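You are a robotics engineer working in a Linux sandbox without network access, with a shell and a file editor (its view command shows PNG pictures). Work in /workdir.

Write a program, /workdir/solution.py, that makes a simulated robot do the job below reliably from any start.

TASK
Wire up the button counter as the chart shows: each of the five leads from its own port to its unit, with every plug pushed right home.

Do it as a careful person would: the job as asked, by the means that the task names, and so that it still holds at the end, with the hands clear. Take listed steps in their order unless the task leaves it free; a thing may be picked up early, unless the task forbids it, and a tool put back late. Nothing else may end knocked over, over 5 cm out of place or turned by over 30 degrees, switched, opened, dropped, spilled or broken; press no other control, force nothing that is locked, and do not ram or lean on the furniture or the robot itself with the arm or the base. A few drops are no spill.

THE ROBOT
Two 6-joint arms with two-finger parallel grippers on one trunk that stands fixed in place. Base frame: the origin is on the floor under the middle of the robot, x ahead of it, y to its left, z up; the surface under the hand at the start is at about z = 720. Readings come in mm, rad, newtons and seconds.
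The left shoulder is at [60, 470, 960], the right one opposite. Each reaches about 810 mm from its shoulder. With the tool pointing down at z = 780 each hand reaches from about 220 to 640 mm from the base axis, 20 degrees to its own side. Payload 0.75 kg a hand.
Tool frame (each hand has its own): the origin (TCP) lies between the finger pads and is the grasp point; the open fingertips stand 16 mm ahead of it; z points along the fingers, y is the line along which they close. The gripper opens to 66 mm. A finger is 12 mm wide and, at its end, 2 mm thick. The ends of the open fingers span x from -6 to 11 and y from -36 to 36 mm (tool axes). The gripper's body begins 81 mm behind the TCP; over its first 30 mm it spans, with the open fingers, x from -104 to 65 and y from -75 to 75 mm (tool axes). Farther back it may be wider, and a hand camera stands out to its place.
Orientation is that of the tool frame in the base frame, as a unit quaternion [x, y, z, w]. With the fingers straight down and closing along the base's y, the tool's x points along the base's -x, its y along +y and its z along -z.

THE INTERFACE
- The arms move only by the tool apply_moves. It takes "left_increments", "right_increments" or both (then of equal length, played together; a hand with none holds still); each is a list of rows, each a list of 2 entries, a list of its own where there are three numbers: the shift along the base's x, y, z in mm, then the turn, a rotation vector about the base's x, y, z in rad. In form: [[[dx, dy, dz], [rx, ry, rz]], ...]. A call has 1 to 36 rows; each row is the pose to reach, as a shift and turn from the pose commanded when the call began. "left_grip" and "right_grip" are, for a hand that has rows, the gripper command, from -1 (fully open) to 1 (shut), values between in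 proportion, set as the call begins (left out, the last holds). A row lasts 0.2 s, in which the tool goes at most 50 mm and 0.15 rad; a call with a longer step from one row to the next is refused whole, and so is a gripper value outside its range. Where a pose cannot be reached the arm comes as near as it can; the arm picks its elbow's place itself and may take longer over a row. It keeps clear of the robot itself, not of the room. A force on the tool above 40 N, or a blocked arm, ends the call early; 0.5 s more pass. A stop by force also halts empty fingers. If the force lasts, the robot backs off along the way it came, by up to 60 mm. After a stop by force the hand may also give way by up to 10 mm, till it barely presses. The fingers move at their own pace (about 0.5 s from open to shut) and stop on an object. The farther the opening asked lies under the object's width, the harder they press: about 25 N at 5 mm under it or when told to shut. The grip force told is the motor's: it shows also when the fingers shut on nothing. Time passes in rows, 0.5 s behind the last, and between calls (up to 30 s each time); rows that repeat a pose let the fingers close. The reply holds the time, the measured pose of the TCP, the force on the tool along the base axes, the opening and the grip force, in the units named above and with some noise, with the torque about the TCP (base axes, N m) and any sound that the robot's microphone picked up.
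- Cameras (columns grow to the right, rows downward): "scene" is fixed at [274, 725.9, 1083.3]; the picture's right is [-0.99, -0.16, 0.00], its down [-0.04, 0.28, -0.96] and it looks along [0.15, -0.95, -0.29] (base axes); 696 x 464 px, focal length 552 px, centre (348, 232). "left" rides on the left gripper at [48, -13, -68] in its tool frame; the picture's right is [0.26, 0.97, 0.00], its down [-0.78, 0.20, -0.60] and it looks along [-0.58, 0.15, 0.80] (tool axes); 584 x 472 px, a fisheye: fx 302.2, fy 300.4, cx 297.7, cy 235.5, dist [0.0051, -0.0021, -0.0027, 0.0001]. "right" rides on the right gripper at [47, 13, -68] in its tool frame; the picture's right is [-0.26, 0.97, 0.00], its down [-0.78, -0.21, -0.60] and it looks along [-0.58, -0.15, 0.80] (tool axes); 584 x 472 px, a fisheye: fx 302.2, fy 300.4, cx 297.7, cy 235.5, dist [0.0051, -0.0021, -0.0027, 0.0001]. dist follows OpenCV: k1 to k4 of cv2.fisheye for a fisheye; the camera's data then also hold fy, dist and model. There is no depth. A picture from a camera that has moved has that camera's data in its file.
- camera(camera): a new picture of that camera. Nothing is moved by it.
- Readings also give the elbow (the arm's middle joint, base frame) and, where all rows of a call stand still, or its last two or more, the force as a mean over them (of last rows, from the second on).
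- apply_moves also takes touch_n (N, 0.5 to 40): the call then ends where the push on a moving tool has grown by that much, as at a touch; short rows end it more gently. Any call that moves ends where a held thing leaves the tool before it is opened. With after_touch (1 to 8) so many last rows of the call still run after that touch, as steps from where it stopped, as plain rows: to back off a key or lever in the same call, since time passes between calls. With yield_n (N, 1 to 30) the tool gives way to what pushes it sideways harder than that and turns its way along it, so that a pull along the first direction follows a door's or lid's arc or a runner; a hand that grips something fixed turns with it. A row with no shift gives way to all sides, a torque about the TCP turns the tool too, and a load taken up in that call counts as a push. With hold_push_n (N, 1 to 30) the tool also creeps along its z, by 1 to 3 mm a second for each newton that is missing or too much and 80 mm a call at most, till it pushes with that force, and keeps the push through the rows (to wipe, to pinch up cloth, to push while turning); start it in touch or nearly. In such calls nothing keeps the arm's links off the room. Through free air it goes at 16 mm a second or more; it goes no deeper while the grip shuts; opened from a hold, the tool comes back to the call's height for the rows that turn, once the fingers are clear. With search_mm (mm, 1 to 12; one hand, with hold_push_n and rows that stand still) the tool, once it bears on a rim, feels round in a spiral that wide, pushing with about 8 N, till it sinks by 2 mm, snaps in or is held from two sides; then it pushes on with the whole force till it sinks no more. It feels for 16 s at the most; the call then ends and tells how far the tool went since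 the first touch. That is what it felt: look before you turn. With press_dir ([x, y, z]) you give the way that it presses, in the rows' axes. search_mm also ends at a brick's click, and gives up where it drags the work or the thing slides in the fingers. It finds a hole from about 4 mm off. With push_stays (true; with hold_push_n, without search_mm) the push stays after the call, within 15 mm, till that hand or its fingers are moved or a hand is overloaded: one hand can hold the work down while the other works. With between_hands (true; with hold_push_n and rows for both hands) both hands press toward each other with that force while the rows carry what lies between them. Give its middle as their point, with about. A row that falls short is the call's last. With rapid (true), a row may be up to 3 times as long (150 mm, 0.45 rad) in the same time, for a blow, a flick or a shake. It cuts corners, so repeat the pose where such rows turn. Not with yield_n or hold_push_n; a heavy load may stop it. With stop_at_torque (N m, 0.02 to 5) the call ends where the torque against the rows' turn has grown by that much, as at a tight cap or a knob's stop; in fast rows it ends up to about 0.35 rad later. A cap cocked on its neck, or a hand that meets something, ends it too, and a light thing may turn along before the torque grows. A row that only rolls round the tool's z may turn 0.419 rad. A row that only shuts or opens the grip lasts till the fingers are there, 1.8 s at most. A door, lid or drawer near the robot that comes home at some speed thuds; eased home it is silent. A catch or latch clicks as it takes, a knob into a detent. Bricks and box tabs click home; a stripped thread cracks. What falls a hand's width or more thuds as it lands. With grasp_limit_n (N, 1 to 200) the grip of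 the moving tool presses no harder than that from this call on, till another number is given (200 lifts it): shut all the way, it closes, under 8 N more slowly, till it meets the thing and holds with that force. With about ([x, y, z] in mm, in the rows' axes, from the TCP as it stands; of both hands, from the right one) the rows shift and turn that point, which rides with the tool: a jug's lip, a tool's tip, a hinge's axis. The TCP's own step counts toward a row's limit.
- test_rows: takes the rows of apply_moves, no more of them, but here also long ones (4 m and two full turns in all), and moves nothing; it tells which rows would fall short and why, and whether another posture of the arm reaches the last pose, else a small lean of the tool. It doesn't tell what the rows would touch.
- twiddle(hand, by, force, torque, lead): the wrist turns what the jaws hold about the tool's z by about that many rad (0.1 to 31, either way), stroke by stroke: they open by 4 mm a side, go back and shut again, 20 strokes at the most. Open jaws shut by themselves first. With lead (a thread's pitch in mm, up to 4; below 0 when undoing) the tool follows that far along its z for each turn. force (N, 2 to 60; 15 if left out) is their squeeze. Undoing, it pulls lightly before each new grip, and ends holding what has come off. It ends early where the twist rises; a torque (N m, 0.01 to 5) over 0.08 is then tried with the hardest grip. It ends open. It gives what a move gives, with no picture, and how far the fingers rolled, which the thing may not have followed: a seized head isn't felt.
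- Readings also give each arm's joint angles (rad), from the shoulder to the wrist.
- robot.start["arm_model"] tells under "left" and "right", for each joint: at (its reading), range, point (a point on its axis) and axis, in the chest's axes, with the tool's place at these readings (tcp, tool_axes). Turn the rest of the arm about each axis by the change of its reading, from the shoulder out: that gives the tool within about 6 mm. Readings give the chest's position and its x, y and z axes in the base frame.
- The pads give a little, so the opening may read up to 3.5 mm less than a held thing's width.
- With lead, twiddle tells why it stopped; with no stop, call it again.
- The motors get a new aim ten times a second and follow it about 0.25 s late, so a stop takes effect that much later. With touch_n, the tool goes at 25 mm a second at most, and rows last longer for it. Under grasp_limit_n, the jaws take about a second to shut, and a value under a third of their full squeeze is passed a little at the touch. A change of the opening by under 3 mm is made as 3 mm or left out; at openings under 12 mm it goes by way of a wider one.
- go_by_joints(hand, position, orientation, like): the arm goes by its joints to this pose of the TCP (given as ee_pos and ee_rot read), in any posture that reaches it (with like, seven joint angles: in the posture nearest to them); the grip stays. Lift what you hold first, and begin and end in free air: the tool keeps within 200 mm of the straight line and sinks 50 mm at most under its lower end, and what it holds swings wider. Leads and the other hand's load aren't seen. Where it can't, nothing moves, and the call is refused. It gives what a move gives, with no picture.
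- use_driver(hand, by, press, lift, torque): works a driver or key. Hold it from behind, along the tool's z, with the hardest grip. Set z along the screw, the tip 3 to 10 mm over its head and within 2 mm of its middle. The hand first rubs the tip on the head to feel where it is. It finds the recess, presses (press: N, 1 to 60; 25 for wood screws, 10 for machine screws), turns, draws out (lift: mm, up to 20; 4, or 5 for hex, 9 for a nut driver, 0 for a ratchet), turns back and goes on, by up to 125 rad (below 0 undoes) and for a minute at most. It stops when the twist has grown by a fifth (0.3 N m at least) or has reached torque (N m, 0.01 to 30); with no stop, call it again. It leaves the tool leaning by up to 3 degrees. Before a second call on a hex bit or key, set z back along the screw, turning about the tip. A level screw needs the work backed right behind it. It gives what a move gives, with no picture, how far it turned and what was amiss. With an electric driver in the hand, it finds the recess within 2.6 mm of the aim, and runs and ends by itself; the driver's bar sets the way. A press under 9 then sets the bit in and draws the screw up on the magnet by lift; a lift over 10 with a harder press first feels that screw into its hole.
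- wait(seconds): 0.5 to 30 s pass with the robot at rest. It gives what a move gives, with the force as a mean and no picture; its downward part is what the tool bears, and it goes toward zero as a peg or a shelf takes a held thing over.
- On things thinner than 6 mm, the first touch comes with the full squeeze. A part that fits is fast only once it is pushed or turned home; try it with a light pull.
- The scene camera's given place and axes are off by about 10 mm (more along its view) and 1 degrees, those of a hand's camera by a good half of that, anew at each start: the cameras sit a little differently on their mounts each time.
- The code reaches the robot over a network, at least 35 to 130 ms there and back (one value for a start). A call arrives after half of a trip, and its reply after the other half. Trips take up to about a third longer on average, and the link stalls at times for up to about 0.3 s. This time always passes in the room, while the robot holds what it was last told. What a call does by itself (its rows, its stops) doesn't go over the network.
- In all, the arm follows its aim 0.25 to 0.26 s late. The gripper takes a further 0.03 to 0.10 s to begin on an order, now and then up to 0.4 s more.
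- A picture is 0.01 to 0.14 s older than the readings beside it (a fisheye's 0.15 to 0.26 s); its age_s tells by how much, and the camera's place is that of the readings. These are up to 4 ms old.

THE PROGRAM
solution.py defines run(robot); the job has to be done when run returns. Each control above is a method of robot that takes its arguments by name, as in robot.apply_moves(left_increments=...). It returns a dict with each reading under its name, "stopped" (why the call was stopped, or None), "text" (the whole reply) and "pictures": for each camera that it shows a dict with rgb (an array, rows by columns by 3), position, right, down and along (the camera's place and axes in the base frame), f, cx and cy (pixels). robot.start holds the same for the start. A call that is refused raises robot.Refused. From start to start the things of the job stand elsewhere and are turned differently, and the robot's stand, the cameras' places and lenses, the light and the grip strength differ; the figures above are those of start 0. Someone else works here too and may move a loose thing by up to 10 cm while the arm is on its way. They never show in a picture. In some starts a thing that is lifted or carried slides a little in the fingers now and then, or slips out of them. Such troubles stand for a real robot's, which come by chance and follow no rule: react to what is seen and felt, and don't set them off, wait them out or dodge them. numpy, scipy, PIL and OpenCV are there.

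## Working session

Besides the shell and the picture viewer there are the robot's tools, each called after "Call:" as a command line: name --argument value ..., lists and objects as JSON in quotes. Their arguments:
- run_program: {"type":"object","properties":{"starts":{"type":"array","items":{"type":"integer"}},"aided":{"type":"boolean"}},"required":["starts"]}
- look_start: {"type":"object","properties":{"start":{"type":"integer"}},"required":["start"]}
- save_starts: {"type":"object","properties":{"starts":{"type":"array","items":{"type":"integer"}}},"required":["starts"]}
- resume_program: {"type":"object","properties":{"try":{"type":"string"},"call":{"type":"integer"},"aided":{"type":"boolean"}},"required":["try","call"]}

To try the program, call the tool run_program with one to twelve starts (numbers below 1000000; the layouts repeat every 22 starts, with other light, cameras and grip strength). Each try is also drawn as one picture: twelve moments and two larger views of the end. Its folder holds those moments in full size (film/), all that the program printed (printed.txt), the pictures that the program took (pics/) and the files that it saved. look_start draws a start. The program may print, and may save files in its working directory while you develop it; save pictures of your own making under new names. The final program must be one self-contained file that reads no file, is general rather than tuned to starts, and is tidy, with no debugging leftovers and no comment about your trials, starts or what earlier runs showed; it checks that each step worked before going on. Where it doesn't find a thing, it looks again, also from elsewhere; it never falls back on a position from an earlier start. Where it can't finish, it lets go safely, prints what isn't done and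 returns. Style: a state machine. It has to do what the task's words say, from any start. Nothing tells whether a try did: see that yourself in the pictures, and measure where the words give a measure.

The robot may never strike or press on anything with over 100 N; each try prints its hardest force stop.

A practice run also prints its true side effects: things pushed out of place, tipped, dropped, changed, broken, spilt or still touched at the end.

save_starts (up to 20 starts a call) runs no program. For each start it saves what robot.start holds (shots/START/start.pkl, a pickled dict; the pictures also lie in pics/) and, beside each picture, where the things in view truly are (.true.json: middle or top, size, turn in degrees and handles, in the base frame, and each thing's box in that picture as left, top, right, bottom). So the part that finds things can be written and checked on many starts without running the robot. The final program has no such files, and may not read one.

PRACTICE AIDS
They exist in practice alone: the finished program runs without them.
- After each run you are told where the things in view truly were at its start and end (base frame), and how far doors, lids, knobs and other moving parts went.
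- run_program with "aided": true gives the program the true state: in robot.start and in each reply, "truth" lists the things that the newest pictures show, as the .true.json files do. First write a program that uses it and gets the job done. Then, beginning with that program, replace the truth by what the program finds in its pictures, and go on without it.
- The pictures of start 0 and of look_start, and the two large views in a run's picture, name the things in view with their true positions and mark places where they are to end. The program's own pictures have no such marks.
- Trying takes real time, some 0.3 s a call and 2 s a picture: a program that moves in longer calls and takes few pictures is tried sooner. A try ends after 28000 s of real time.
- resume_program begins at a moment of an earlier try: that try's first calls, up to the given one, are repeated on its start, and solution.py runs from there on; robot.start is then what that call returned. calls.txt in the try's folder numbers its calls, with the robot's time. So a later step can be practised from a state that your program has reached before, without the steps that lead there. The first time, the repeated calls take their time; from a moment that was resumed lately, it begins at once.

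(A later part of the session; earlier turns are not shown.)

```bash
cd /workdir && ls && wc -l src/*.py core.py && cat build.sh && cat devsol.py
```

```text
__pycache__
aimstat.py
aimstat2.py
ba.py
boxes.py
brief.py
build.sh
core.py
cores
cut_log.py
dat.py
dataset.py
dev.py
devres.py
devrun.py
devsol.py
ed.py
exp.py
ffit.py
ffit2.py
font.py
fr.py
fr2.py
gapstat.py
geo.py
gstat.py
kfit.py
kin.py
lagfit.py
lastpics.py
lay.py
leant.py
mkcal.py
mkheld.py
mont.py
ortho.py
ortho2.py
ortho3.py
ov.py
pfit.py
pics
pv.py
reach.py
reg.py
rs.py
runs
seg.sh
sfm.py
shots
solution.py
src
start0
state.py
stiff.py
t1.py
tboot.py
tcal.py
tcal2.py
tempty.py
tends.py
tfind.py
theight.py
theld.py
theld2.py
theld3.py
theld4.py
thold.py
tlag.py
tmap.py
tmp
toff.py
topts.py
tplan.py
tr.py
troll.py
tseat.py
tside.py
vheld.py
xbend.py
   128 src/a_geometry.py
   165 src/b_board.py
   322 src/c_arm.py
   374 src/d_plugs.py
   287 src/e_plan.py
   443 src/f_job.py
  1719 core.py
  3438 total
#!/bin/bash
cd /workdir; cat src/*.py > core.py
"""development wrapper: runs core.Job with logging against the truth (when aided)"""
import sys; sys.path.insert(0,'/workdir')
import core
from exp import *
from core import *
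STATES='calibrate survey choose inspect approach grasp lift present line_up enter push back_off release reseat set_down put_back recover check'.split()
def run(robot,Base=Job,most=1500,resume=None,until=None):
    r=Proxy(robot); t0=time.process_time(); w0=time.time(); B=open('brief.txt','w')
    def brief(t): B.write(t); B.flush()
    class J(Base):
        def O(s):
            b=s.rig.board[:3,3]; return np.array([496.7+50*round((b[0]-497)/50),50*round(b[1]/50),765.5])
        def true(s,lead,P):
            L,pin=LEN[lead.colour]; c=apply(P,[pin-L/2,0,0])
            T=[(np.array(t['centre'])-s.O(),t['yaw']+90,90-t['tilt']) for t in r.truth if t['name']==lead.colour+' plug']
            return c,(min(T,key=lambda t:np.linalg.norm(t[0]-c)) if T else (c*np.nan,np.nan,np.nan))
        def err(s,lead,P):
            c,(m,yaw,pitch)=s.true(lead,P); d=show(P)
            return np.r_[c-m,(d[3]-yaw+180)%360-180,d[4]-pitch].round(1)
        def held(s): return s.err(s.lead,s.arm.pose@s.hold)
        def press(s,force,still=False,*a):
            out=super().press(force,still,*a); h=s.arm.reply.get('heard') or ''; st=s.arm.reply['stopped'] or ''
            log('      F %d%s'%(force,'s' if still else 'w'),s.tip().round(1),'err',s.held(),s.arm.force,h,st[30:60])
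            brief(' %d:%.0f%s'%(force,out,'*' if h else '!' if st else '')); return out
        def seated(s):
            g=super().seated(); e=s.err(s.lead,at_port(s.plan.port)); t='None' if g is None else '%.1f'%-g[0,3]
            log('      gap',s.plan.port.name,t,g is None or round(heading(g),1),'true',e); brief(' gap%s/%s'%(t,e[0])); return g
    def wrap(name):
        f=getattr(Base,name)
        def g(s,*a):
            n=r.n; out=f(s,*a); p=s.plan; x=''; to=getattr(out,'__name__',None)
            if name=='calibrate': x=(s.rig.board[:3,3],[len(a.sightings) for a in s.rig.arms])
            if name=='survey': x=' '.join('%s(%d,%d,%d)%s%s'%(g.lead.colour[:3],*g.middle[:2],heading(g.pose),'' if g.fitted else '?','!' if np.abs(s.err(g.lead,g.pose)[:3]).max()>8 else '') for g in s.table.plugs)
            if name=='choose' and to in('inspect','approach'):
                x='%s %s %.2f %s %s %s %s slide %s err %s'%(p.plug.lead.colour,show(p.plug.pose).round().astype(int).tolist(),p.plug.score,p.arm.side,tuple(p.grasp),p.port.name,'direct' if p.direct else 'move',p.slide[:2].round(),s.err(p.plug.lead,p.plug.pose).tolist())
                if to=='approach': brief('\n%4d %s(%d,%d,%d)%s %s%s%s%s:'%(n,p.plug.lead.colour[:3],*p.plug.middle[:2],heading(p.plug.pose),'' if p.plug.fitted else '?',p.arm.side[0],str(tuple(p.grasp)).replace(' ','').replace(',0,0,0.7',''),'s%d'%np.linalg.norm(p.slide) if np.linalg.norm(p.slide)>21 else '','>'+p.port.name[:7] if p.direct else ' move'))
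                else: brief(' i')
            if name in('grasp','present') and s.hold is not None and s.arm.squeeze>5: x='w %.1f/%d err %s roll %d pads %s'%(s.arm.width,s.arm.squeeze,s.held(),s.roll,apply(inv(s.hold),[3,0,14]).round(1))
            if name in('set_down','turn_over','put_back','recover','reseat','back_off'): brief(' '+name.upper())
            if (name,to) in(('grasp','survey'),('approach','survey'),('inspect','survey'),('choose','survey')): brief(' %s-FAIL'%name.upper())
            if (name,to)==('choose','check'): brief('\n%4d check%s'%(n,' MISSED-FAIL %s'%[p.name for p,g in s.seatings.items() if g.missed] if s.unfinished() else ''))
            log('%4d %-8s'%(n,name),'->',to,x)
            if r.n>most: log('too many calls'); return None
            if until and until(s,name,to): log('until'); s.finish=lambda:None; return None
            return out
        g.__name__=name; setattr(J,name,g)
    for name in STATES: wrap(name)
    j=J.__new__(J) if resume else J(r)
    if resume:
        import devres; old,first=devres.resumed(r,*resume); j.__dict__.update(Job(Replay(resume[0])).__dict__); j.__dict__.update(old.__dict__); j.calibrate=getattr(j,first); r.n=resume[1]; most+=r.n
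    run0=Arm._run; held0=core.fit_held; grip0=Arm.grip; draped0=core.draped
    def _run(a,path,lags,*x,**k):
        ok=run0(a,path,lags,*x,**k); miss=np.linalg.norm((a.linkage.forward(path[-1])[0]-a.linkage.forward(a.angles)[0])[:3,3])
        reach=[l for l in a.reply['text'].split('\n') if 'out of reach' in l]; st=a.reply['stopped'] or ''
        if not ok or miss>9 or a.reply.get('heard') or reach: log('      call',r.n,'miss %.1f'%miss,show(a.pose)[:3],a.force,a.reply.get('heard') or '',st[:80],reach[0][-90:] if reach else '')
        if st or reach: brief(' <%d %s>'%(r.n,'force' if 'force on' in st else 'blocked' if 'blocked' in st else 'reach' if reach else st[:40]))
        return ok
    def held(*a):
        h=held0(*a); log('      held share %.2f'%h[1],'moved',show(inv(a[2])@h[0])); brief(' h'+('%.2f'%h[1])[1:]); return h
    def grip(a,o):
        ok=grip0(a,o)
        if o==0: log('      shut',a.width,a.squeeze); brief(' w%.1f'%a.width)
        return ok
    def draped(*a):
        d=draped0(*a)
        if d: log('      draped',r.n); brief(' DRAPED%d'%r.n)
        return d
    Arm._run=_run; core.fit_held=held; Arm.grip=grip; core.draped=draped
    try: j.run()
    except Exception: log(traceback.format_exc()); brief('\n'+traceback.format_exc()[-400:])
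    Arm._run=run0; core.fit_held=held0; Arm.grip=grip0; core.draped=draped0
    t='END calls %d cpu %.0f wall %.0f missing %s'%(r.n,time.process_time()-t0,time.time()-w0,[p.name for l in LEADS for p in l.ports if p not in j.seatings or not j.seatings[p].home]); log(t); brief('\n'+t+'\n'); r.save()
```

```bash
cd /workdir && cat src/f_job.py
```

```text
# ---------------------------------------------------------------- the job

# Poses of the hands (x, y, z, yaw, lean): for learning the arms' errors from the print, and for overlooking the table.
TOURS = {
    "right": [(-110, -40, 60, 0, 42), (-90, -60, 40, 75, 25), (-90, -150, 60, 5, 35),
              (-80, -40, 40, -45, 25), (-70, -10, 25, 10, 35), (-70, -270, 60, -10, 25)],
    "left": [(-110, 130, 60, -15, 42), (-90, 110, 40, -65, 25), (-80, 200, 70, -5, 38),
             (-80, 160, 40, 25, 30), (-70, 100, 25, -10, 38), (-70, 300, 60, -10, 35)],
}
OVERLOOKS = [(x, y, 210, 0, lean) for y in (-330, -60, 230) for x, lean in ((-150, 10), (-240, 0))]

# Where a pin is aimed, try after try, in steps of what its socket forgives.
AIMS = [(0, 0), (0, 0), (0, -1), (0, 1), (1, 0), (-1, 0), (0.7, 1.7), (-0.7, -1.7), (-0.7, 1.7), (0.7, -1.7)]
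# How far a pin's tip rises when the soft joints begin to push.
TIP_RISE = 1.2

# How a plug is worked in, row by row, as a lift and a roll (degrees): a round one is twisted, a keyed one rocked.
TWIST = [(-1, 4), (-1, 7), (0, 3), (1, -4), (1, -7), (0, -3), (0, 0)]
ROCK = [(-2, 0), (-2, 0), (2, 0), (2, 0), (-2, 0), (-2, 0), (2, 0), (2, 0), (0, 0)]
STILL = [(0, 0)] * 2


class Seating:
    """A plug that is in a port: how to hold and see it, the push that snapped it home, and how far it stands out."""

    def __init__(self, plan, hold, roll):
        lean = np.degrees(np.arcsin(hold[2, 0]))
        self.plan, self.hold, self.roll = plan, inv(shift(-17) @ turn(0, 180 - lean) @ shift(z=-13)), roll
        self.view = shift(-5, 0, 5) @ at_port(plan.port, roll=roll) @ inv(self.hold) @ shift(z=-60)
        self.snap_force, self.gap, self.pushes = None, 0.0, 0
        self.home = self.checked = self.strained = self.missed = False


class Job:
    """The state machine. Each state is a method that returns the next one."""

    MOST_STEPS, MOST_CHOICES, MOST_BLIND_SURVEYS, MOST_PUSHES = 600, 110, 4, 5
    HARDEST_PUSH, HARDEST_AT_RIM = 25.0, 16.0

    def __init__(self, robot):
        self.rig, self.table = Rig(robot), Table()
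        self.wanted, self.seatings = {lead: list(lead.ports) for lead in LEADS}, {}
        self.planner = Planner(self.rig.arms, self.table, self.wanted)
        self.arm, self.focus, self.blind_surveys, self.stirred = self.rig.arms[1], np.array([-150, 230]), 0, False
        # The plug at hand: its pose in the tool, the tool's pose where it was lifted, and how putting it in goes.
        self.plan = self.hold = self.lifted = self.aim = self.snap_force = None
        self.roll = self.misses = self.choices = 0

    def run(self):
        state = self.calibrate
        for _ in range(self.MOST_STEPS):
            try:
                state = state()
            except self.rig.robot.Refused as refusal:
                print("A call was refused:", refusal)
                state = self.recover
            if state is None:
                break
        self.finish()

    # -- helpers

    @property
    def lead(self):
        return self.plan.plug.lead

    def park(self):
        self.arm.travel(hand_pose(-200, 70 + 400 * self.arm.sign, 170, 0, 25), opening=66)

    def use(self, arm):
        """One arm works at a time, while the other waits at its own side."""
        if arm is not self.arm:
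            self.park()
            self.arm = arm
        return arm

    def look_at_table(self):
        picture = self.arm.look()
        camera = self.arm.camera(picture)
        self.table.update(picture, camera, self.wanted)
        for port, seating in self.seatings.items():
            seating.missed |= not seating.checked and vacant(picture, camera, seating.plan.plug.lead, port)
        return picture

    def unfinished(self):
        """Whether a port is still empty, and it is worth going on."""
        patient = self.choices <= self.MOST_CHOICES and self.blind_surveys <= self.MOST_BLIND_SURVEYS
        return patient and any(self.wanted.values())

    def confirm(self, point):
        """Whether a plug of the lead at hand is known to lie at a point; it then counts as inspected."""
        seen = [plug for plug in self.table.plugs_of(self.lead) if plug.near(point, 25)]
        for plug in seen:
            plug.inspected = True
        return bool(seen)

    def holds_plug(self):
        return self.arm.width > BODY_HEIGHT - 2.5

    def holds_upright(self):
        """Whether a plug is held, and a keyed one not on its side."""
        return self.arm.width > self.lead.width - 3

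    def holds_anything(self):
        return self.arm.width > 0.35

    def let_go(self):
        """Opens the fingers a little and draws them off along their length."""
        self.arm.grip(max(self.arm.width, self.lead.width) + 10)
        self.arm.move(self.arm.pose @ shift(z=-60))

    def lay(self, tool):
        """Lays what is held on the table with the tool at about this pose, and looks where the plug has got to."""
        arm = self.arm
        tool = shift(z=max(0.5, 1 - PORT_HEIGHT - apply(tool, np.vstack(fingers(30)))[:, 2].min())) @ tool
        self.focus = (tool @ self.hold @ BODY_MIDDLE)[:2, 3]
        if not arm.travel(shift(z=25) @ tool, height=40) and self.holds_anything():
            return False
        arm.move(tool)
        self.let_go()
        arm.move(tool @ shift(z=-90), opening=50)
        self.look_at_table()
        self.confirm(self.focus)
        return True

    def setback(self):
        self.planner.setbacks.append(self.plan)

    def note_tug(self):
        """What was carried has caught on something, so any plug that was home may have been pulled."""
        for seating in self.seatings.values():
            seating.strained = True

    def tip(self):
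        """Where the held plug's tip is: how deep in the port, and how far (y, z) aside of its middle."""
        return apply(self.arm.pose @ self.hold, [self.lead.pin, 0, 0]) - [0, self.plan.port.y, 0]

    def on_line(self):
        return self.holds_plug() and np.linalg.norm(self.tip()[1:]) < 5.8

    def tool_at(self, depth, y=0.0, z=0.0, roll=0.0):
        """The tool's pose that puts the held plug's tip there."""
        return at_port(self.plan.port, depth - self.lead.pin, y, z, self.roll + roll) @ inv(self.hold)

    def press(self, force, still=False, aim=(0, 0)):
        """Pushes the held plug on, and listens for its snap. Returns how deep it is."""
        depth, motion = max(self.tip()[0], 0) + 1, STILL if still else ROCK if self.lead.keyed else TWIST
        poses = [self.tool_at(depth, aim[0], aim[1] + lift, roll) for lift, roll in motion]
        self.arm.press(poses, [0, self.plan.port.y, 0], force)
        if self.arm.reply.get("heard") and self.tip()[0] > self.lead.pin - 5:
            self.snap_force = self.snap_force or force
        return self.tip()[0]

    def ease_off(self):
        self.arm.press([self.arm.pose], [0, self.plan.port.y, 0], 0)

    def seated(self):
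        """The pose of the plug in the port at hand by a new picture, or None if none is seen there."""
        picture = self.arm.look()
        self.rig.sight(picture)
        return fit_seated(picture, self.lead, at_port(self.plan.port, roll=self.roll))

    # -- states

    def calibrate(self):
        """Each hand looks at the units' print from several sides, and again from elsewhere if it sees too little."""
        for arm in self.rig.arms:
            self.use(arm)
            for offset in (shift(), shift(-25, -20 * arm.sign, 15), shift(-10, 30 * arm.sign, 30)):
                if len(arm.sightings) < Arm.SIGHTINGS_NEEDED:
                    for view in TOURS[arm.side]:
                        arm.travel(offset @ hand_pose(*view), height=0, opening=66)
                        self.rig.sight(arm.look())
            if len(arm.sightings) < Arm.SIGHTINGS_NEEDED:
                print("The counter and its units were not found.")
                return None
        return self.survey

    def survey(self):
        """Overlooks the table till all loose plugs are known, and at least once after the leads were `stirred`.

        A hidden plug is sought along its cable. Each survey that follows a fruitless one looks from other places.
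        """
        offset = shift(0, 45 * (-1) ** self.blind_surveys, -60) if self.blind_surveys else shift()
        yaw = 25 * ((self.blind_surveys + 1) // 2) * (-1) ** self.blind_surveys
        for x, y, z, _, lean in sorted(OVERLOOKS, key=lambda view: np.hypot(*(view[:2] - self.focus))):
            if not self.stirred and len(self.table.plugs) == sum(map(len, self.wanted.values())):
                break
            self.use(self.rig.arms[int(y > 100)]).travel(offset @ hand_pose(x, y, z, yaw, lean), opening=66)
            self.look_at_table()
            self.stirred = False
        for lead, ports in self.wanted.items():
            known = [plug.middle for plug in self.table.plugs_of(lead)]
            known += [np.array([-70, port.y]) for port in lead.ports if port not in ports]
            if len(known) < 2:
                self.table.trace_end(lead, *known)
        return self.choose

    def choose(self):
        self.choices += 1
        if not self.unfinished() or any(seating.missed for seating in self.seatings.values()):
            return self.check
        plan = self.planner.choose(self.arm)
        if plan is None:
            self.blind_surveys += 1
            for lead in LEADS:
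                self.table.forget(lead)
            return self.survey
        self.plan, self.focus = plan, plan.plug.middle[:2]
        return self.approach if plan.plug.inspected else self.inspect

    def inspect(self):
        """Looks at the chosen plug from above: is it still there, and what lies around it?"""
        plug = self.plan.plug
        self.table.plugs[self.table.plugs.index(plug)] = Plug(plug.lead, plug.lying)
        if not self.use(self.plan.arm).travel(self.plan.tool @ shift(z=-90), opening=50):
            self.setback()
            return self.survey
        self.rig.sight(self.look_at_table())
        if self.confirm(plug.middle):
            return self.choose
        self.setback()
        return self.survey

    def approach(self):
        """Comes down toward the plug or its cable, and corrects the aim by a close look."""
        plug, grasp, arm = self.plan.plug, self.plan.grasp, self.use(self.plan.arm)
        plug.inspected = False
        arm.travel(self.plan.tool @ shift(z=-90), opening=grasp.opening(self.lead))
        for height in (80, 45) if grasp.by_cable else (35,):
            arm.move(self.plan.tool @ shift(z=-height))
            if grasp.by_cable:
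                self.look_at_table()
                spot = self.table.align(self.lead, self.plan.spot)
            else:
                picture = arm.look()
                pose, share = fit_lying(picture, arm.camera(picture), self.lead, plug.pose, [2, 2, 1.5, 6, 3, 4])
                spot = Plug(self.lead, pose).lying @ shift(-grasp.back) if share > 0.35 else None
            if spot is None or collides(grasp.tool(self.lead, spot) @ shift(z=-3), 0):
                self.setback()
                arm.move(self.plan.tool @ shift(z=-90))
                return self.survey
            self.plan = self.plan._replace(spot=spot)
        return self.grasp

    def grasp(self):
        """Sets the fingers down on both sides, shuts them and checks what they have got."""
        arm, lead, grasp, tool = self.arm, self.lead, self.plan.grasp, self.plan.tool
        for height in (22, 10, 0):
            arm.move(tool @ shift(z=-height))
        if arm.pose[2, 3] - tool[2, 3] > 1:
            arm.move(shift(z=-0.5) @ tool)
        shut = arm.pose[2, 3] - tool[2, 3] < 7 and arm.grip(0) and arm.width < np.hypot(lead.width, BODY_HEIGHT)
        if not (shut and (self.holds_anything() if grasp.by_cable else self.holds_plug())):
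            self.setback()
            self.let_go()
            return self.survey
        self.hold = squared(inv(arm.pose) @ self.plan.spot @ shift(grasp.back), grasp)
        alone = self.plan.direct or arm.width < lead.width - 0.4 and not (grasp.by_cable or grasp.flip)
        self.plan = self.plan._replace(direct=alone and self.holds_upright() and gripped_well(self.hold, 4))
        for seating in self.seatings.values():
            seating.checked = False
        self.table.forget(lead)
        self.stirred = True
        return self.lift

    def lift(self):
        """Draws the plug from under any lead that lies on it, raises it, and looks whether it came free."""
        arm, tool = self.arm, self.plan.tool
        self.lifted, self.misses = shift(*self.plan.slide) @ tool, 0
        arm.move(shift(z=5) @ tool)
        if not arm.travel(shift(z=6) @ self.lifted, height=-50):
            self.lifted = tool
            return self.put_back
        if not arm.travel(shift(z=75 if self.plan.direct else 55) @ self.lifted, height=-50):
            return self.put_back
        if self.holds_plug() and not self.plan.grasp.by_cable and draped(arm.look(), self.lead, self.hold):
            return self.put_back
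        return self.present if self.plan.direct else self.set_down

    def present(self):
        """Holds the plug in front of its port and measures how it sits in the fingers."""
        arm, lead, port = self.arm, self.lead, self.plan.port
        cost, self.roll = best_roll(arm, lead, port, self.hold)
        if cost == np.inf or self.misses == len(AIMS) or not self.holds_upright():
            return self.set_down
        if not arm.travel(showing(lead, port, self.roll) @ inv(self.hold), height=0 if self.misses else 45):
            return self.put_back
        hold, share = fit_held(arm.look(), lead, self.hold)
        if share < 0.3 or not self.holds_upright():
            return self.set_down
        self.hold = hold
        fit = gripped_well(hold, 5) and arm.strain(self.tool_at(lead.pin)) < 1.2
        return self.line_up if fit and not collides(self.tool_at(lead.pin - 4), lead.width) else self.set_down

    def line_up(self):
        """Brings the pin up to the socket."""
        arm, forgiven = self.arm, 1.2 if self.lead.keyed else 2.0
        target = self.aim = np.array(AIMS[self.misses]) * forgiven - [0, TIP_RISE]
        arm.move(self.tool_at(-45, target[0], target[1] + 5), self.tool_at(-24, *target))
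        if not arm.reached(self.tool_at(-24)):
            return self.put_back
        self.rig.sight(arm.look())
        for again in range(4):
            for depth in (-24, -13, -3)[not again:]:
                arm.move(self.tool_at(depth, *target))
            miss = self.tip()[1:] - self.aim
            if np.linalg.norm(miss) < forgiven / 2 or not self.holds_plug():
                break
            target = np.clip(target - 0.7 * miss, -10, 10)
        self.snap_force = None
        return self.enter if self.on_line() else self.back_off

    def enter(self):
        """Feels with a light push whether the pin goes in."""
        for force, least in ((4, -np.inf), (7, -np.inf), (8, 1.7), (11, 2.5), (14, 3.5)):
            depth = self.press(force, force < 8 or force == 8 and self.lead.keyed, self.aim)
            if depth < least or not self.on_line():
                return self.back_off
            if depth > 4.5:
                break
        return self.push

    def push(self):
        """Works the plug in, harder whenever it stalls, till it snaps home; one more push then beds it."""
        seating, depth, force, stalls = self.seatings.get(self.plan.port), self.tip()[0], 10.0, 0
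        hardest = self.HARDEST_PUSH
        if seating and seating.snap_force and seating.gap < 5:
            force, stalls = seating.snap_force, 1
            hardest = min(hardest, force + (3 if seating.gap < 2 else 6))
        while not self.snap_force and stalls < 3 and depth < self.lead.pin + 4 and self.on_line():
            gain = self.press(force) - depth
            depth += gain
            if gain < 1.5 and not self.snap_force:
                limit = hardest if seating or depth > self.lead.pin - 7 else self.HARDEST_AT_RIM
                stalls += force >= limit and gain < 0.7
                force = min(force + 3, limit)
        if self.snap_force:
            self.press(force)
        return self.release if self.snap_force or seating else self.back_off

    def back_off(self):
        """Draws a plug back that didn't snap home. One that resists this or has left the fingers may be in its port."""
        self.ease_off()
        if self.holds_plug():
            self.arm.move(shift(-max(self.tip()[0], 0) - 18) @ self.arm.pose)
        self.misses += 1
        return self.present if self.tip()[0] < 1 and self.holds_plug() else self.release

    def release(self):
        """Eases off, lets go and looks whether the plug is home."""
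        arm, lead, port = self.arm, self.lead, self.plan.port
        self.ease_off()
        if port in self.wanted[lead]:
            self.wanted[lead].remove(port)
            self.seatings[port] = Seating(self.plan, self.hold, self.roll)
        seating, held, felt = self.seatings[port], self.holds_plug(), np.clip(lead.pin - self.tip()[0], 0, lead.pin)
        self.let_go()
        arm.move(seating.view, opening=50)
        pose = self.seated()
        if pose is None and not held and seating.pushes:
            self.wanted[lead] = [other for other in lead.ports if other is port or other in self.wanted[lead]]
            del self.seatings[port]
            return self.recover
        seating.gap, seating.pushes = felt if pose is None else -pose[0, 3], seating.pushes + 1
        seating.snap_force = self.snap_force or seating.snap_force
        near = 3 if seating.snap_force else 0.8 if seating.pushes > 1 else -np.inf
        seating.home, seating.strained = seating.gap < near and (held or pose is not None), False
        self.focus, self.blind_surveys = np.array([-150, np.mean([other.y for other in lead.ports])]), 0
        return self.survey if seating.home or seating.pushes >= self.MOST_PUSHES else self.reseat

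    def reseat(self):
        """Takes hold of a plug that may stand out of its port, to push it again."""
        seating = self.seatings[self.plan.port]
        self.hold, self.snap_force = seating.hold, None
        arm, tool = self.use(self.plan.arm), self.tool_at(self.lead.pin - seating.gap)
        arm.travel(tool @ shift(z=-50), opening=self.lead.width + 12)
        for height in (25, 12, 0):
            arm.move(tool @ shift(z=-height))
        arm.grip(0)
        return self.push if self.holds_plug() else self.release

    def set_down(self):
        """Lays the held plug on a clear spot, to be taken anew.

        A keyed one that is on its side is tipped over. If its cable rolls it back, that is bent to hold it.
        """
        if not self.holds_anything():
            return self.put_back
        bend, tipped = 0, self.planner.tipped
        if self.holds_plug() and not self.holds_upright():
            self.hold = unrolled(self.hold) @ turn(0, 0, 45 * (-1) ** tipped.count(self.plan.port))
            bend = 110 * bool(tipped)
            tipped.append(self.plan.port)
        place = self.planner.place(self.plan, self.hold, self.lifted @ self.hold, bend)
        return self.survey if place is not None and self.lay(place @ inv(self.hold)) else self.put_back

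    def put_back(self):
        """Returns a plug that has caught on something to where it was lifted, which takes the strain off."""
        self.setback()
        self.note_tug()
        return self.survey if self.holds_anything() and self.lay(self.lifted) else self.recover

    def recover(self):
        """After a plug was lost from the fingers: gets clear and seeks it."""
        self.focus = self.arm.pose[:2, 3]
        self.arm.grip(max(self.arm.width + 8, 26))
        self.arm.move(shift(z=max(0, 70 - self.arm.pose[2, 3])) @ self.arm.pose)
        if self.plan:
            self.table.forget(self.lead)
        return self.survey

    def check(self):
        """Looks at a port whose plug was missed in a picture, and at the end at all; in any doubt it pushes again."""
        for port, seating in sorted(self.seatings.items(), key=lambda item: (item[1].plan.arm.sign, item[0].y)):
            if seating.checked or self.unfinished() and not seating.missed:
                continue
            seating.checked, seating.missed, self.plan, self.roll = True, False, seating.plan, seating.roll
            self.use(seating.plan.arm).travel(seating.view, height=40, opening=50)
            pose = self.seated()
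            seating.gap = 0.0 if pose is None else -pose[0, 3]
            seating.home = not (pose is None or seating.strained) and seating.gap < 1 and abs(heading(pose)) < 3
            if not seating.home:
                return self.reseat
        return self.survey if self.unfinished() else None

    def finish(self):
        if self.arm.squeeze > 5 and self.holds_anything():
            self.ease_off()
            if self.tip()[0] < 1:
                self.lay(self.lifted)
            if self.arm.squeeze > 5:
                self.let_go()
        self.park()
        missing = [f"{lead.colour} lead at {port.name}" for lead in LEADS for port in lead.ports
                   if port not in self.seatings or not self.seatings[port].home]
        print("Not pushed home: " + ", ".join(missing) if missing else "All five leads are plugged in.")


def run(robot):
    Job(robot).run()
```

```bash
cd /workdir && cat src/a_geometry.py src/b_board.py
```

```text
"""Wires up the button counter: five leads, each from its own port to its unit, with every plug pushed home.

The hands' cameras first find the board by the print on the units' fronts, which also teaches the errors
of the arms' readings. Then, plug by plug, the program finds it on the table by its colour, takes it,
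measures how it sits in the fingers, feels it into its port and pushes till it snaps home. A plug that lies
awkwardly or under another lead is first laid somewhere handier. At the end every port is checked again.
The state machine is the class Job.
"""

from itertools import groupby, product
from typing import NamedTuple

import cv2
import numpy as np
from scipy.spatial.transform import Rotation

# ---------------------------------------------------------------- geometry
# Lengths are in mm. A pose is a 4 x 4 matrix.

UP = np.array([0.0, 0.0, 1.0])


def pose_of(rotation=np.eye(3), position=(0, 0, 0)):
    pose = np.eye(4)
    pose[:3, :3], pose[:3, 3] = rotation, position
    return pose


def shift(x=0.0, y=0.0, z=0.0):
    return pose_of(position=(x, y, z))


def turn(yaw=0.0, pitch=0.0, roll=0.0):
    """A turn about z, then y, then x, in degrees."""
    return pose_of(Rotation.from_euler("ZYX", [yaw, pitch, roll], degrees=True).as_matrix())


def inv(pose):
    return pose_of(pose[:3, :3].T, -pose[:3, :3].T @ pose[:3, 3])


def apply(pose, points):
    return np.asarray(points, float) @ pose[:3, :3].T + pose[:3, 3]


def twist(step):
    """The pose that a shift and a rotation vector (six numbers) stand for."""
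    return pose_of(cv2.Rodrigues(np.array(step[3:6], float))[0], step[:3])


def untwist(pose):
    return np.r_[pose[:3, 3], Rotation.from_matrix(pose[:3, :3]).as_rotvec()]


def unit(vectors):
    return vectors / (np.linalg.norm(vectors, axis=-1, keepdims=True) + 1e-12)


def heading(pose):
    """The direction of a pose's x axis on the table, in degrees."""
    return np.degrees(np.arctan2(pose[1, 0], pose[0, 0]))


def solve(residuals, start, spread, soft=1.0, rounds=6):
    """Robust Gauss-Newton fit of parameters that are expected within `spread` of zero.

    `residuals` gives one row for each measurement, in units of its noise.
    Returns the parameters, their covariance and the size of each row's misfit.
    """
    x, spread = np.array(start, float), np.asarray(spread, float)
    for _ in range(rounds):
        r = residuals(x)
        r = r.reshape(len(r), -1)
        weight = np.repeat(1 / (1 + (r ** 2).sum(1) / soft ** 2), r.shape[1])
        jac = np.array([(residuals(x + 1e-3 * step).ravel() - r.ravel()) * 1e3 for step in np.diag(spread)])
        normal = (jac * weight) @ jac.T + np.eye(len(x))
        x -= spread * np.linalg.solve(normal, (jac * weight) @ r.ravel() + x / spread)
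    r = residuals(x)
    return x, np.linalg.inv(normal) * np.outer(spread, spread), np.linalg.norm(r.reshape(len(r), -1), axis=1)


class Picture:
    """A hand camera's picture with its fisheye lens. Points are given in the camera's own frame."""

    def __init__(self, data):
        self.rgb = data["rgb"].astype(np.float32)
        self.grey, self.tints = self.rgb.mean(2), {}
        self.focal = np.array([data["f"], data["fy"]])
        self.centre = np.array([data["cx"], data["cy"]])
        self.dist = np.r_[np.asarray(data["dist"])[::-1], 1.0]
        axes = Rotation.from_matrix(np.array([data["right"], data["down"], data["along"]]).T)
        self.read_pose = pose_of(axes.as_matrix(), data["position"])

    def project(self, points):
        radius = np.hypot(points[..., 0], points[..., 1]) + 1e-9
        angle = np.arctan2(radius, points[..., 2])
        bent = np.where(angle < 1.3, np.polyval(self.dist, angle ** 2), 2.0) * angle
        return points[..., :2] * (bent / radius)[..., None] * self.focal + self.centre

    def rays(self, pixels):
        flat = (np.asarray(pixels, float) - self.centre) / self.focal
        bent = np.linalg.norm(flat, axis=-1, keepdims=True) + 1e-9
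        angle = bent
        for _ in range(4):
            angle = bent / np.polyval(self.dist, angle ** 2)
        return np.concatenate([flat * np.sin(angle) / bent, np.cos(angle)], -1)

    def shows(self, pixels, margin=4):
        """Which pixels lie inside both the frame and the lens's circle."""
        size = np.array(self.grey.shape[::-1])
        inside = np.all((pixels >= margin) & (pixels < size - margin), -1)
        return inside & (np.linalg.norm(pixels - self.centre, axis=-1) < 1.04 * self.focal[0] - margin)

    def sample(self, pixels, image=None):
        pixels = np.ascontiguousarray(pixels, np.float32)
        return cv2.remap(self.grey if image is None else image, pixels, None, cv2.INTER_LINEAR,
                         borderMode=cv2.BORDER_REPLICATE)


def summit(values):
    """The place of an array's highest value, to a fraction of a cell, and that value."""
    index = np.unravel_index(np.argmax(values), values.shape)
    place = np.array(index, float)
    for axis, i in enumerate(index):
        if 0 < i < values.shape[axis] - 1:
            a, b, c = (values[index[:axis] + (i + k,) + index[axis + 1:]] for k in (-1, 0, 1))
            place[axis] += 0.5 * (a - c) / min(a - 2 * b + c, -1e-9)
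    return place, float(values[index])


# ---------------------------------------------------------------- the board
# Board frame: the origin is the mouth of the POWER port, x runs into the units' common
# front plane, y to the left and z up.

PORT_HEIGHT = 45.5

# Strokes of the capitals printed on the units: advance and polylines, in percent of their height.
GLYPHS = {
    "A": (105, [[14, 6, 52, 94, 91, 6], [30, 33, 75, 33]]),
    "B": (105, [[20, 8, 20, 92, 65, 92, 80, 84, 82, 66, 62, 52, 20, 52],
                [62, 52, 84, 42, 88, 26, 80, 13, 62, 8, 20, 8]]),
    "C": (105, [[88, 72, 76, 88, 55, 93, 32, 87, 19, 68, 16, 50, 19, 32, 32, 13, 55, 7, 77, 13, 89, 30]]),
    "D": (105, [[20, 8, 20, 92, 52, 92, 76, 83, 88, 62, 88, 38, 76, 17, 52, 8, 20, 8]]),
    "E": (97, [[81, 92, 20, 92, 20, 8, 83, 8], [20, 51, 76, 51]]),
    "F": (89, [[75, 92, 20, 92, 20, 8], [20, 48, 73, 48]]),
    "G": (113, [[90, 74, 78, 88, 56, 93, 32, 87, 19, 68, 16, 50, 19, 32, 33, 13, 58, 7,
                 80, 12, 94, 22, 94, 44, 64, 44]]),
    "I": (42, [[21, 8, 21, 92]]),
    "L": (89, [[20, 92, 20, 8, 76, 8]]),
    "N": (105, [[19, 8, 19, 92, 27, 92, 78, 8, 86, 8, 86, 92]]),
    "O": (113, [[56, 93, 32, 87, 19, 68, 16, 50, 19, 32, 32, 13, 56, 7,
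                 81, 13, 94, 32, 97, 50, 94, 68, 81, 87, 56, 93]]),
    "P": (97, [[20, 8, 20, 92, 60, 92, 77, 85, 82, 68, 77, 51, 60, 43, 20, 43]]),
    "R": (105, [[20, 8, 20, 92, 65, 92, 82, 85, 87, 70, 82, 54, 65, 46, 20, 46], [62, 46, 88, 8]]),
    "S": (97, [[78, 77, 68, 90, 48, 94, 27, 89, 18, 74, 26, 60, 48, 52,
                72, 43, 81, 28, 72, 12, 48, 7, 25, 11, 15, 25]]),
    "T": (89, [[10, 92, 79, 92], [44, 92, 44, 8]]),
    "U": (105, [[19, 92, 19, 36, 26, 15, 52, 7, 79, 15, 86, 36, 86, 92]]),
    "W": (137, [[12, 92, 37, 8, 69, 92, 100, 8, 125, 92]]),
    "Y": (97, [[14, 92, 48, 44, 83, 92], [48, 44, 48, 8]]),
    " ": (40, []),
}
KERNING = {"AT": -11, "TA": -11, "TO": -3, "RY": -5}

# The print: text, middle (y, z), height of the letters, and +1 for light ink or -1 for dark.
WORDS = [
    ("IN", 344.9, 17.6, 8.5, 1), ("FEEDER", 344.8, -22.7, 9.63, 1),
    ("OUT", 195.1, 17.65, 8.49, 1), ("GATE", 195.1, -22.7, 9.39, 1),
    ("GATE", 80.0, 17.7, 8.52, -1), ("FEEDER", 40.0, 17.65, 5.6, -1), ("POWER", 0.0, 17.65, 5.95, -1),
    ("PRINT", -39.9, 17.7, 7.54, -1), ("START", -80.0, 17.65, 6.98, -1), ("BUTTON COUNTER", 0.1, -22.75, 9.39, -1),
    ("OUT", -168.1, 17.65, 8.49, -1), ("START", -168.2, -22.75, 9.38, -1),
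    ("USB", -268.1, 17.65, 8.49, 1), ("LABELS", -268.1, -22.7, 9.36, 1),
    ("OUT", -374.9, 17.65, 8.47, 1), ("BATTERY", -374.9, -22.7, 8.44, 1),
]

# What the hand has to keep clear of: the range in x and y and the top of the board, the units,
# the things that stand on them, the chart, the sieves beside the board, and the wall at the table's end.
OBSTACLES = np.array([
    [-9, 200, -420, 415, -33], [0, 200, -408, 400, 32], [25, 200, -310, -140, 65], [25, 200, 150, 400, 90],
    [8, 200, 285, 403, 90], [135, 300, -200, 200, 300], [-300, 0, 430, 600, -10], [-300, 100, 580, 900, 100],
    [-600, 300, -900, -592, 900],
])


class Panel:
    """The print on the units' fronts, by which a camera finds where it is."""

    CELL, LEFT, TOP = 0.125, 440.0, 50.0

    def __init__(self):
        self.ink = np.zeros((800, 7200), np.float32)
        self.words, self.letters = [], []
        for text, y, z, height, sign in WORDS:
            scale = height / 100
            advances = [GLYPHS[c][0] + KERNING.get(text[i:i + 2], 0) for i, c in enumerate(text)]
            left = y + sum(advances) * scale / 2
            first = 0
            for word in text.split():
                half = sum(advances[first:first + len(word)]) * scale / 2
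                self.words.append((left - sum(advances[:first]) * scale - half, z, half + 0.5, height / 2 + 2))
                first += len(word) + 1
            for letter, advance in zip(text, advances):
                width, strokes = GLYPHS[letter]
                for stroke in strokes:
                    self._draw(np.c_[left - np.array(stroke[::2]) * scale, z + (np.array(stroke[1::2]) - 50) * scale],
                               0.19 * height, sign)
                if strokes:
                    self.letters.append((left - width * scale / 2, z, max(width, 90) * scale / 2, height / 2 + 1.2))
                left -= advance * scale

    def _draw(self, line, thickness, sign):
        cells = np.round(([self.LEFT, self.TOP] - line) / self.CELL * 16).astype(np.int32)
        cv2.polylines(self.ink, [cells], False, sign, int(round(thickness / self.CELL)), shift=4)

    def _template(self, ys, zs, blur):
        """The print at these places, blurred by so many mm along y and z."""
        columns, rows = (self.LEFT - ys) / self.CELL, (self.TOP - zs) / self.CELL
        c0, r0 = int(columns[0]) - 40, int(rows[0]) - 40
        patch = self.ink[r0:int(rows[-1]) + 42, c0:int(columns[-1]) + 42]
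        patch = cv2.GaussianBlur(patch, (0, 0), blur[0] / self.CELL, sigmaY=blur[1] / self.CELL)
        return cv2.remap(patch, *np.meshgrid(np.float32(columns - c0), np.float32(rows - r0)), cv2.INTER_LINEAR)

    def _likeness(self, picture, view, mark, reach, cell):
        """How well a mark matches the picture at each shift within reach; None where it can't be seen."""
        y, z, half_width, half_height = mark
        probe = picture.project(apply(view, [[0, y, z], [0, y + 1, z], [0, y, z + 1]]))
        across, upward = probe[1] - probe[0], probe[2] - probe[0]
        area = abs(across[0] * upward[1] - across[1] * upward[0]) + 1e-9
        grain = np.array([np.linalg.norm(upward), np.linalg.norm(across)]) / area
        if not picture.shows(probe[0], 8) or grain.max() > 1.7:
            return None
        n = int(np.ceil(reach / cell))
        ny, nz = int(half_width / cell) + n, int(half_height / cell) + n
        ys, zs = y - cell * np.arange(-ny, ny + 1), z - cell * np.arange(-nz, nz + 1)
        plane = np.stack(np.broadcast_arrays(0.0, ys[None, :], zs[:, None]), -1)
        seen = picture.sample(picture.project(apply(view, plane)))
        template = self._template(ys[n:-n], zs[n:-n], np.maximum(0.8 * grain, 0.5 * cell))
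        return cv2.matchTemplate(seen, template, cv2.TM_CCOEFF_NORMED)

    def _match(self, picture, camera, marks, reach, cell, least):
        """The marks that are found within reach of where they are expected: board points and pixels."""
        view, points, places = inv(camera), [], []
        for mark in marks:
            likeness = self._likeness(picture, view, mark, reach, cell)
            if likeness is None:
                continue
            place, score = summit(likeness)
            n = len(likeness) // 2
            if score > least and np.abs(place - n).max() < n:
                points.append([0, mark[0], mark[1]])
                places.append([0, mark[0] - (place[1] - n) * cell, mark[1] - (place[0] - n) * cell])
        points, places = np.reshape(points, (-1, 3)), np.reshape(places, (-1, 3))
        return points, picture.project(apply(view, places))

    def vote(self, picture, camera, reach):
        """Slides the camera along the fronts to where most words agree. Returns their support and its pose."""
        view = inv(camera)
        maps = [self._likeness(picture, view, word, reach, 1.0) for word in self.words]
        maps = [cv2.dilate(np.maximum(m - 0.4, 0), np.ones((5, 7))) * word[2] ** 0.5
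                for m, word in zip(maps, self.words) if m is not None]
        if not maps:
            return 0.0, camera
        total = cv2.GaussianBlur(sum(maps), (0, 0), 1.5)
        place, support = summit(total)
        down, right = place - len(total) // 2
        return support, shift(0, right, down) @ camera

    def register(self, picture, camera, spread, stages):
        """Refines a camera's pose in the board frame. Returns it with the letters that bear it out.

        `spread` is how far off the pose may be (mm, rad); each stage names marks and how far to seek them.
        """
        step, points, pixels = np.zeros(6), np.zeros((0, 3)), np.zeros((0, 2))
        for marks, reach in stages:
            points, pixels = self._match(picture, camera @ twist(step), marks, reach, 0.25 + reach / 20, 0.72)
            if not len(points):
                continue
            for noise in (0.25 * reach + 1, 0.3):
                step, _, misfit = solve(
                    lambda x: (picture.project(apply(inv(camera @ twist(x)), points)) - pixels) / noise,
                    step, np.repeat(spread, 3), soft=2.0, rounds=4)
            points, pixels = points[misfit < 4], pixels[misfit < 4]
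        return camera @ twist(step), points, pixels

    def search(self, picture, camera, reach, turned):
        """Finds a camera's pose from a guess that may be off by up to `reach` and be `turned` by so many degrees."""
        offsets = product(np.arange(-reach, reach + 1, 12), np.arange(-reach // 60 + 1, reach // 60 + 1) * 60,
                          np.arange(-turned, turned + 1, 6))
        guesses = [shift(*camera[:3, 3] + [x, y, 0]) @ turn(yaw) @ pose_of(camera[:3, :3]) for x, y, yaw in offsets]
        votes = sorted((self.vote(picture, guess, 45) for guess in guesses), key=lambda vote: -vote[0])
        stages = [(self.words, 8), (self.words, 8), (self.letters, 3), (self.letters, 1.5)]
        fits = [self.register(picture, pose, (20, 0.1), stages) for _, pose in votes[:3 + reach // 8]]
        return max(fits, key=lambda fit: len(fit[1]))
```

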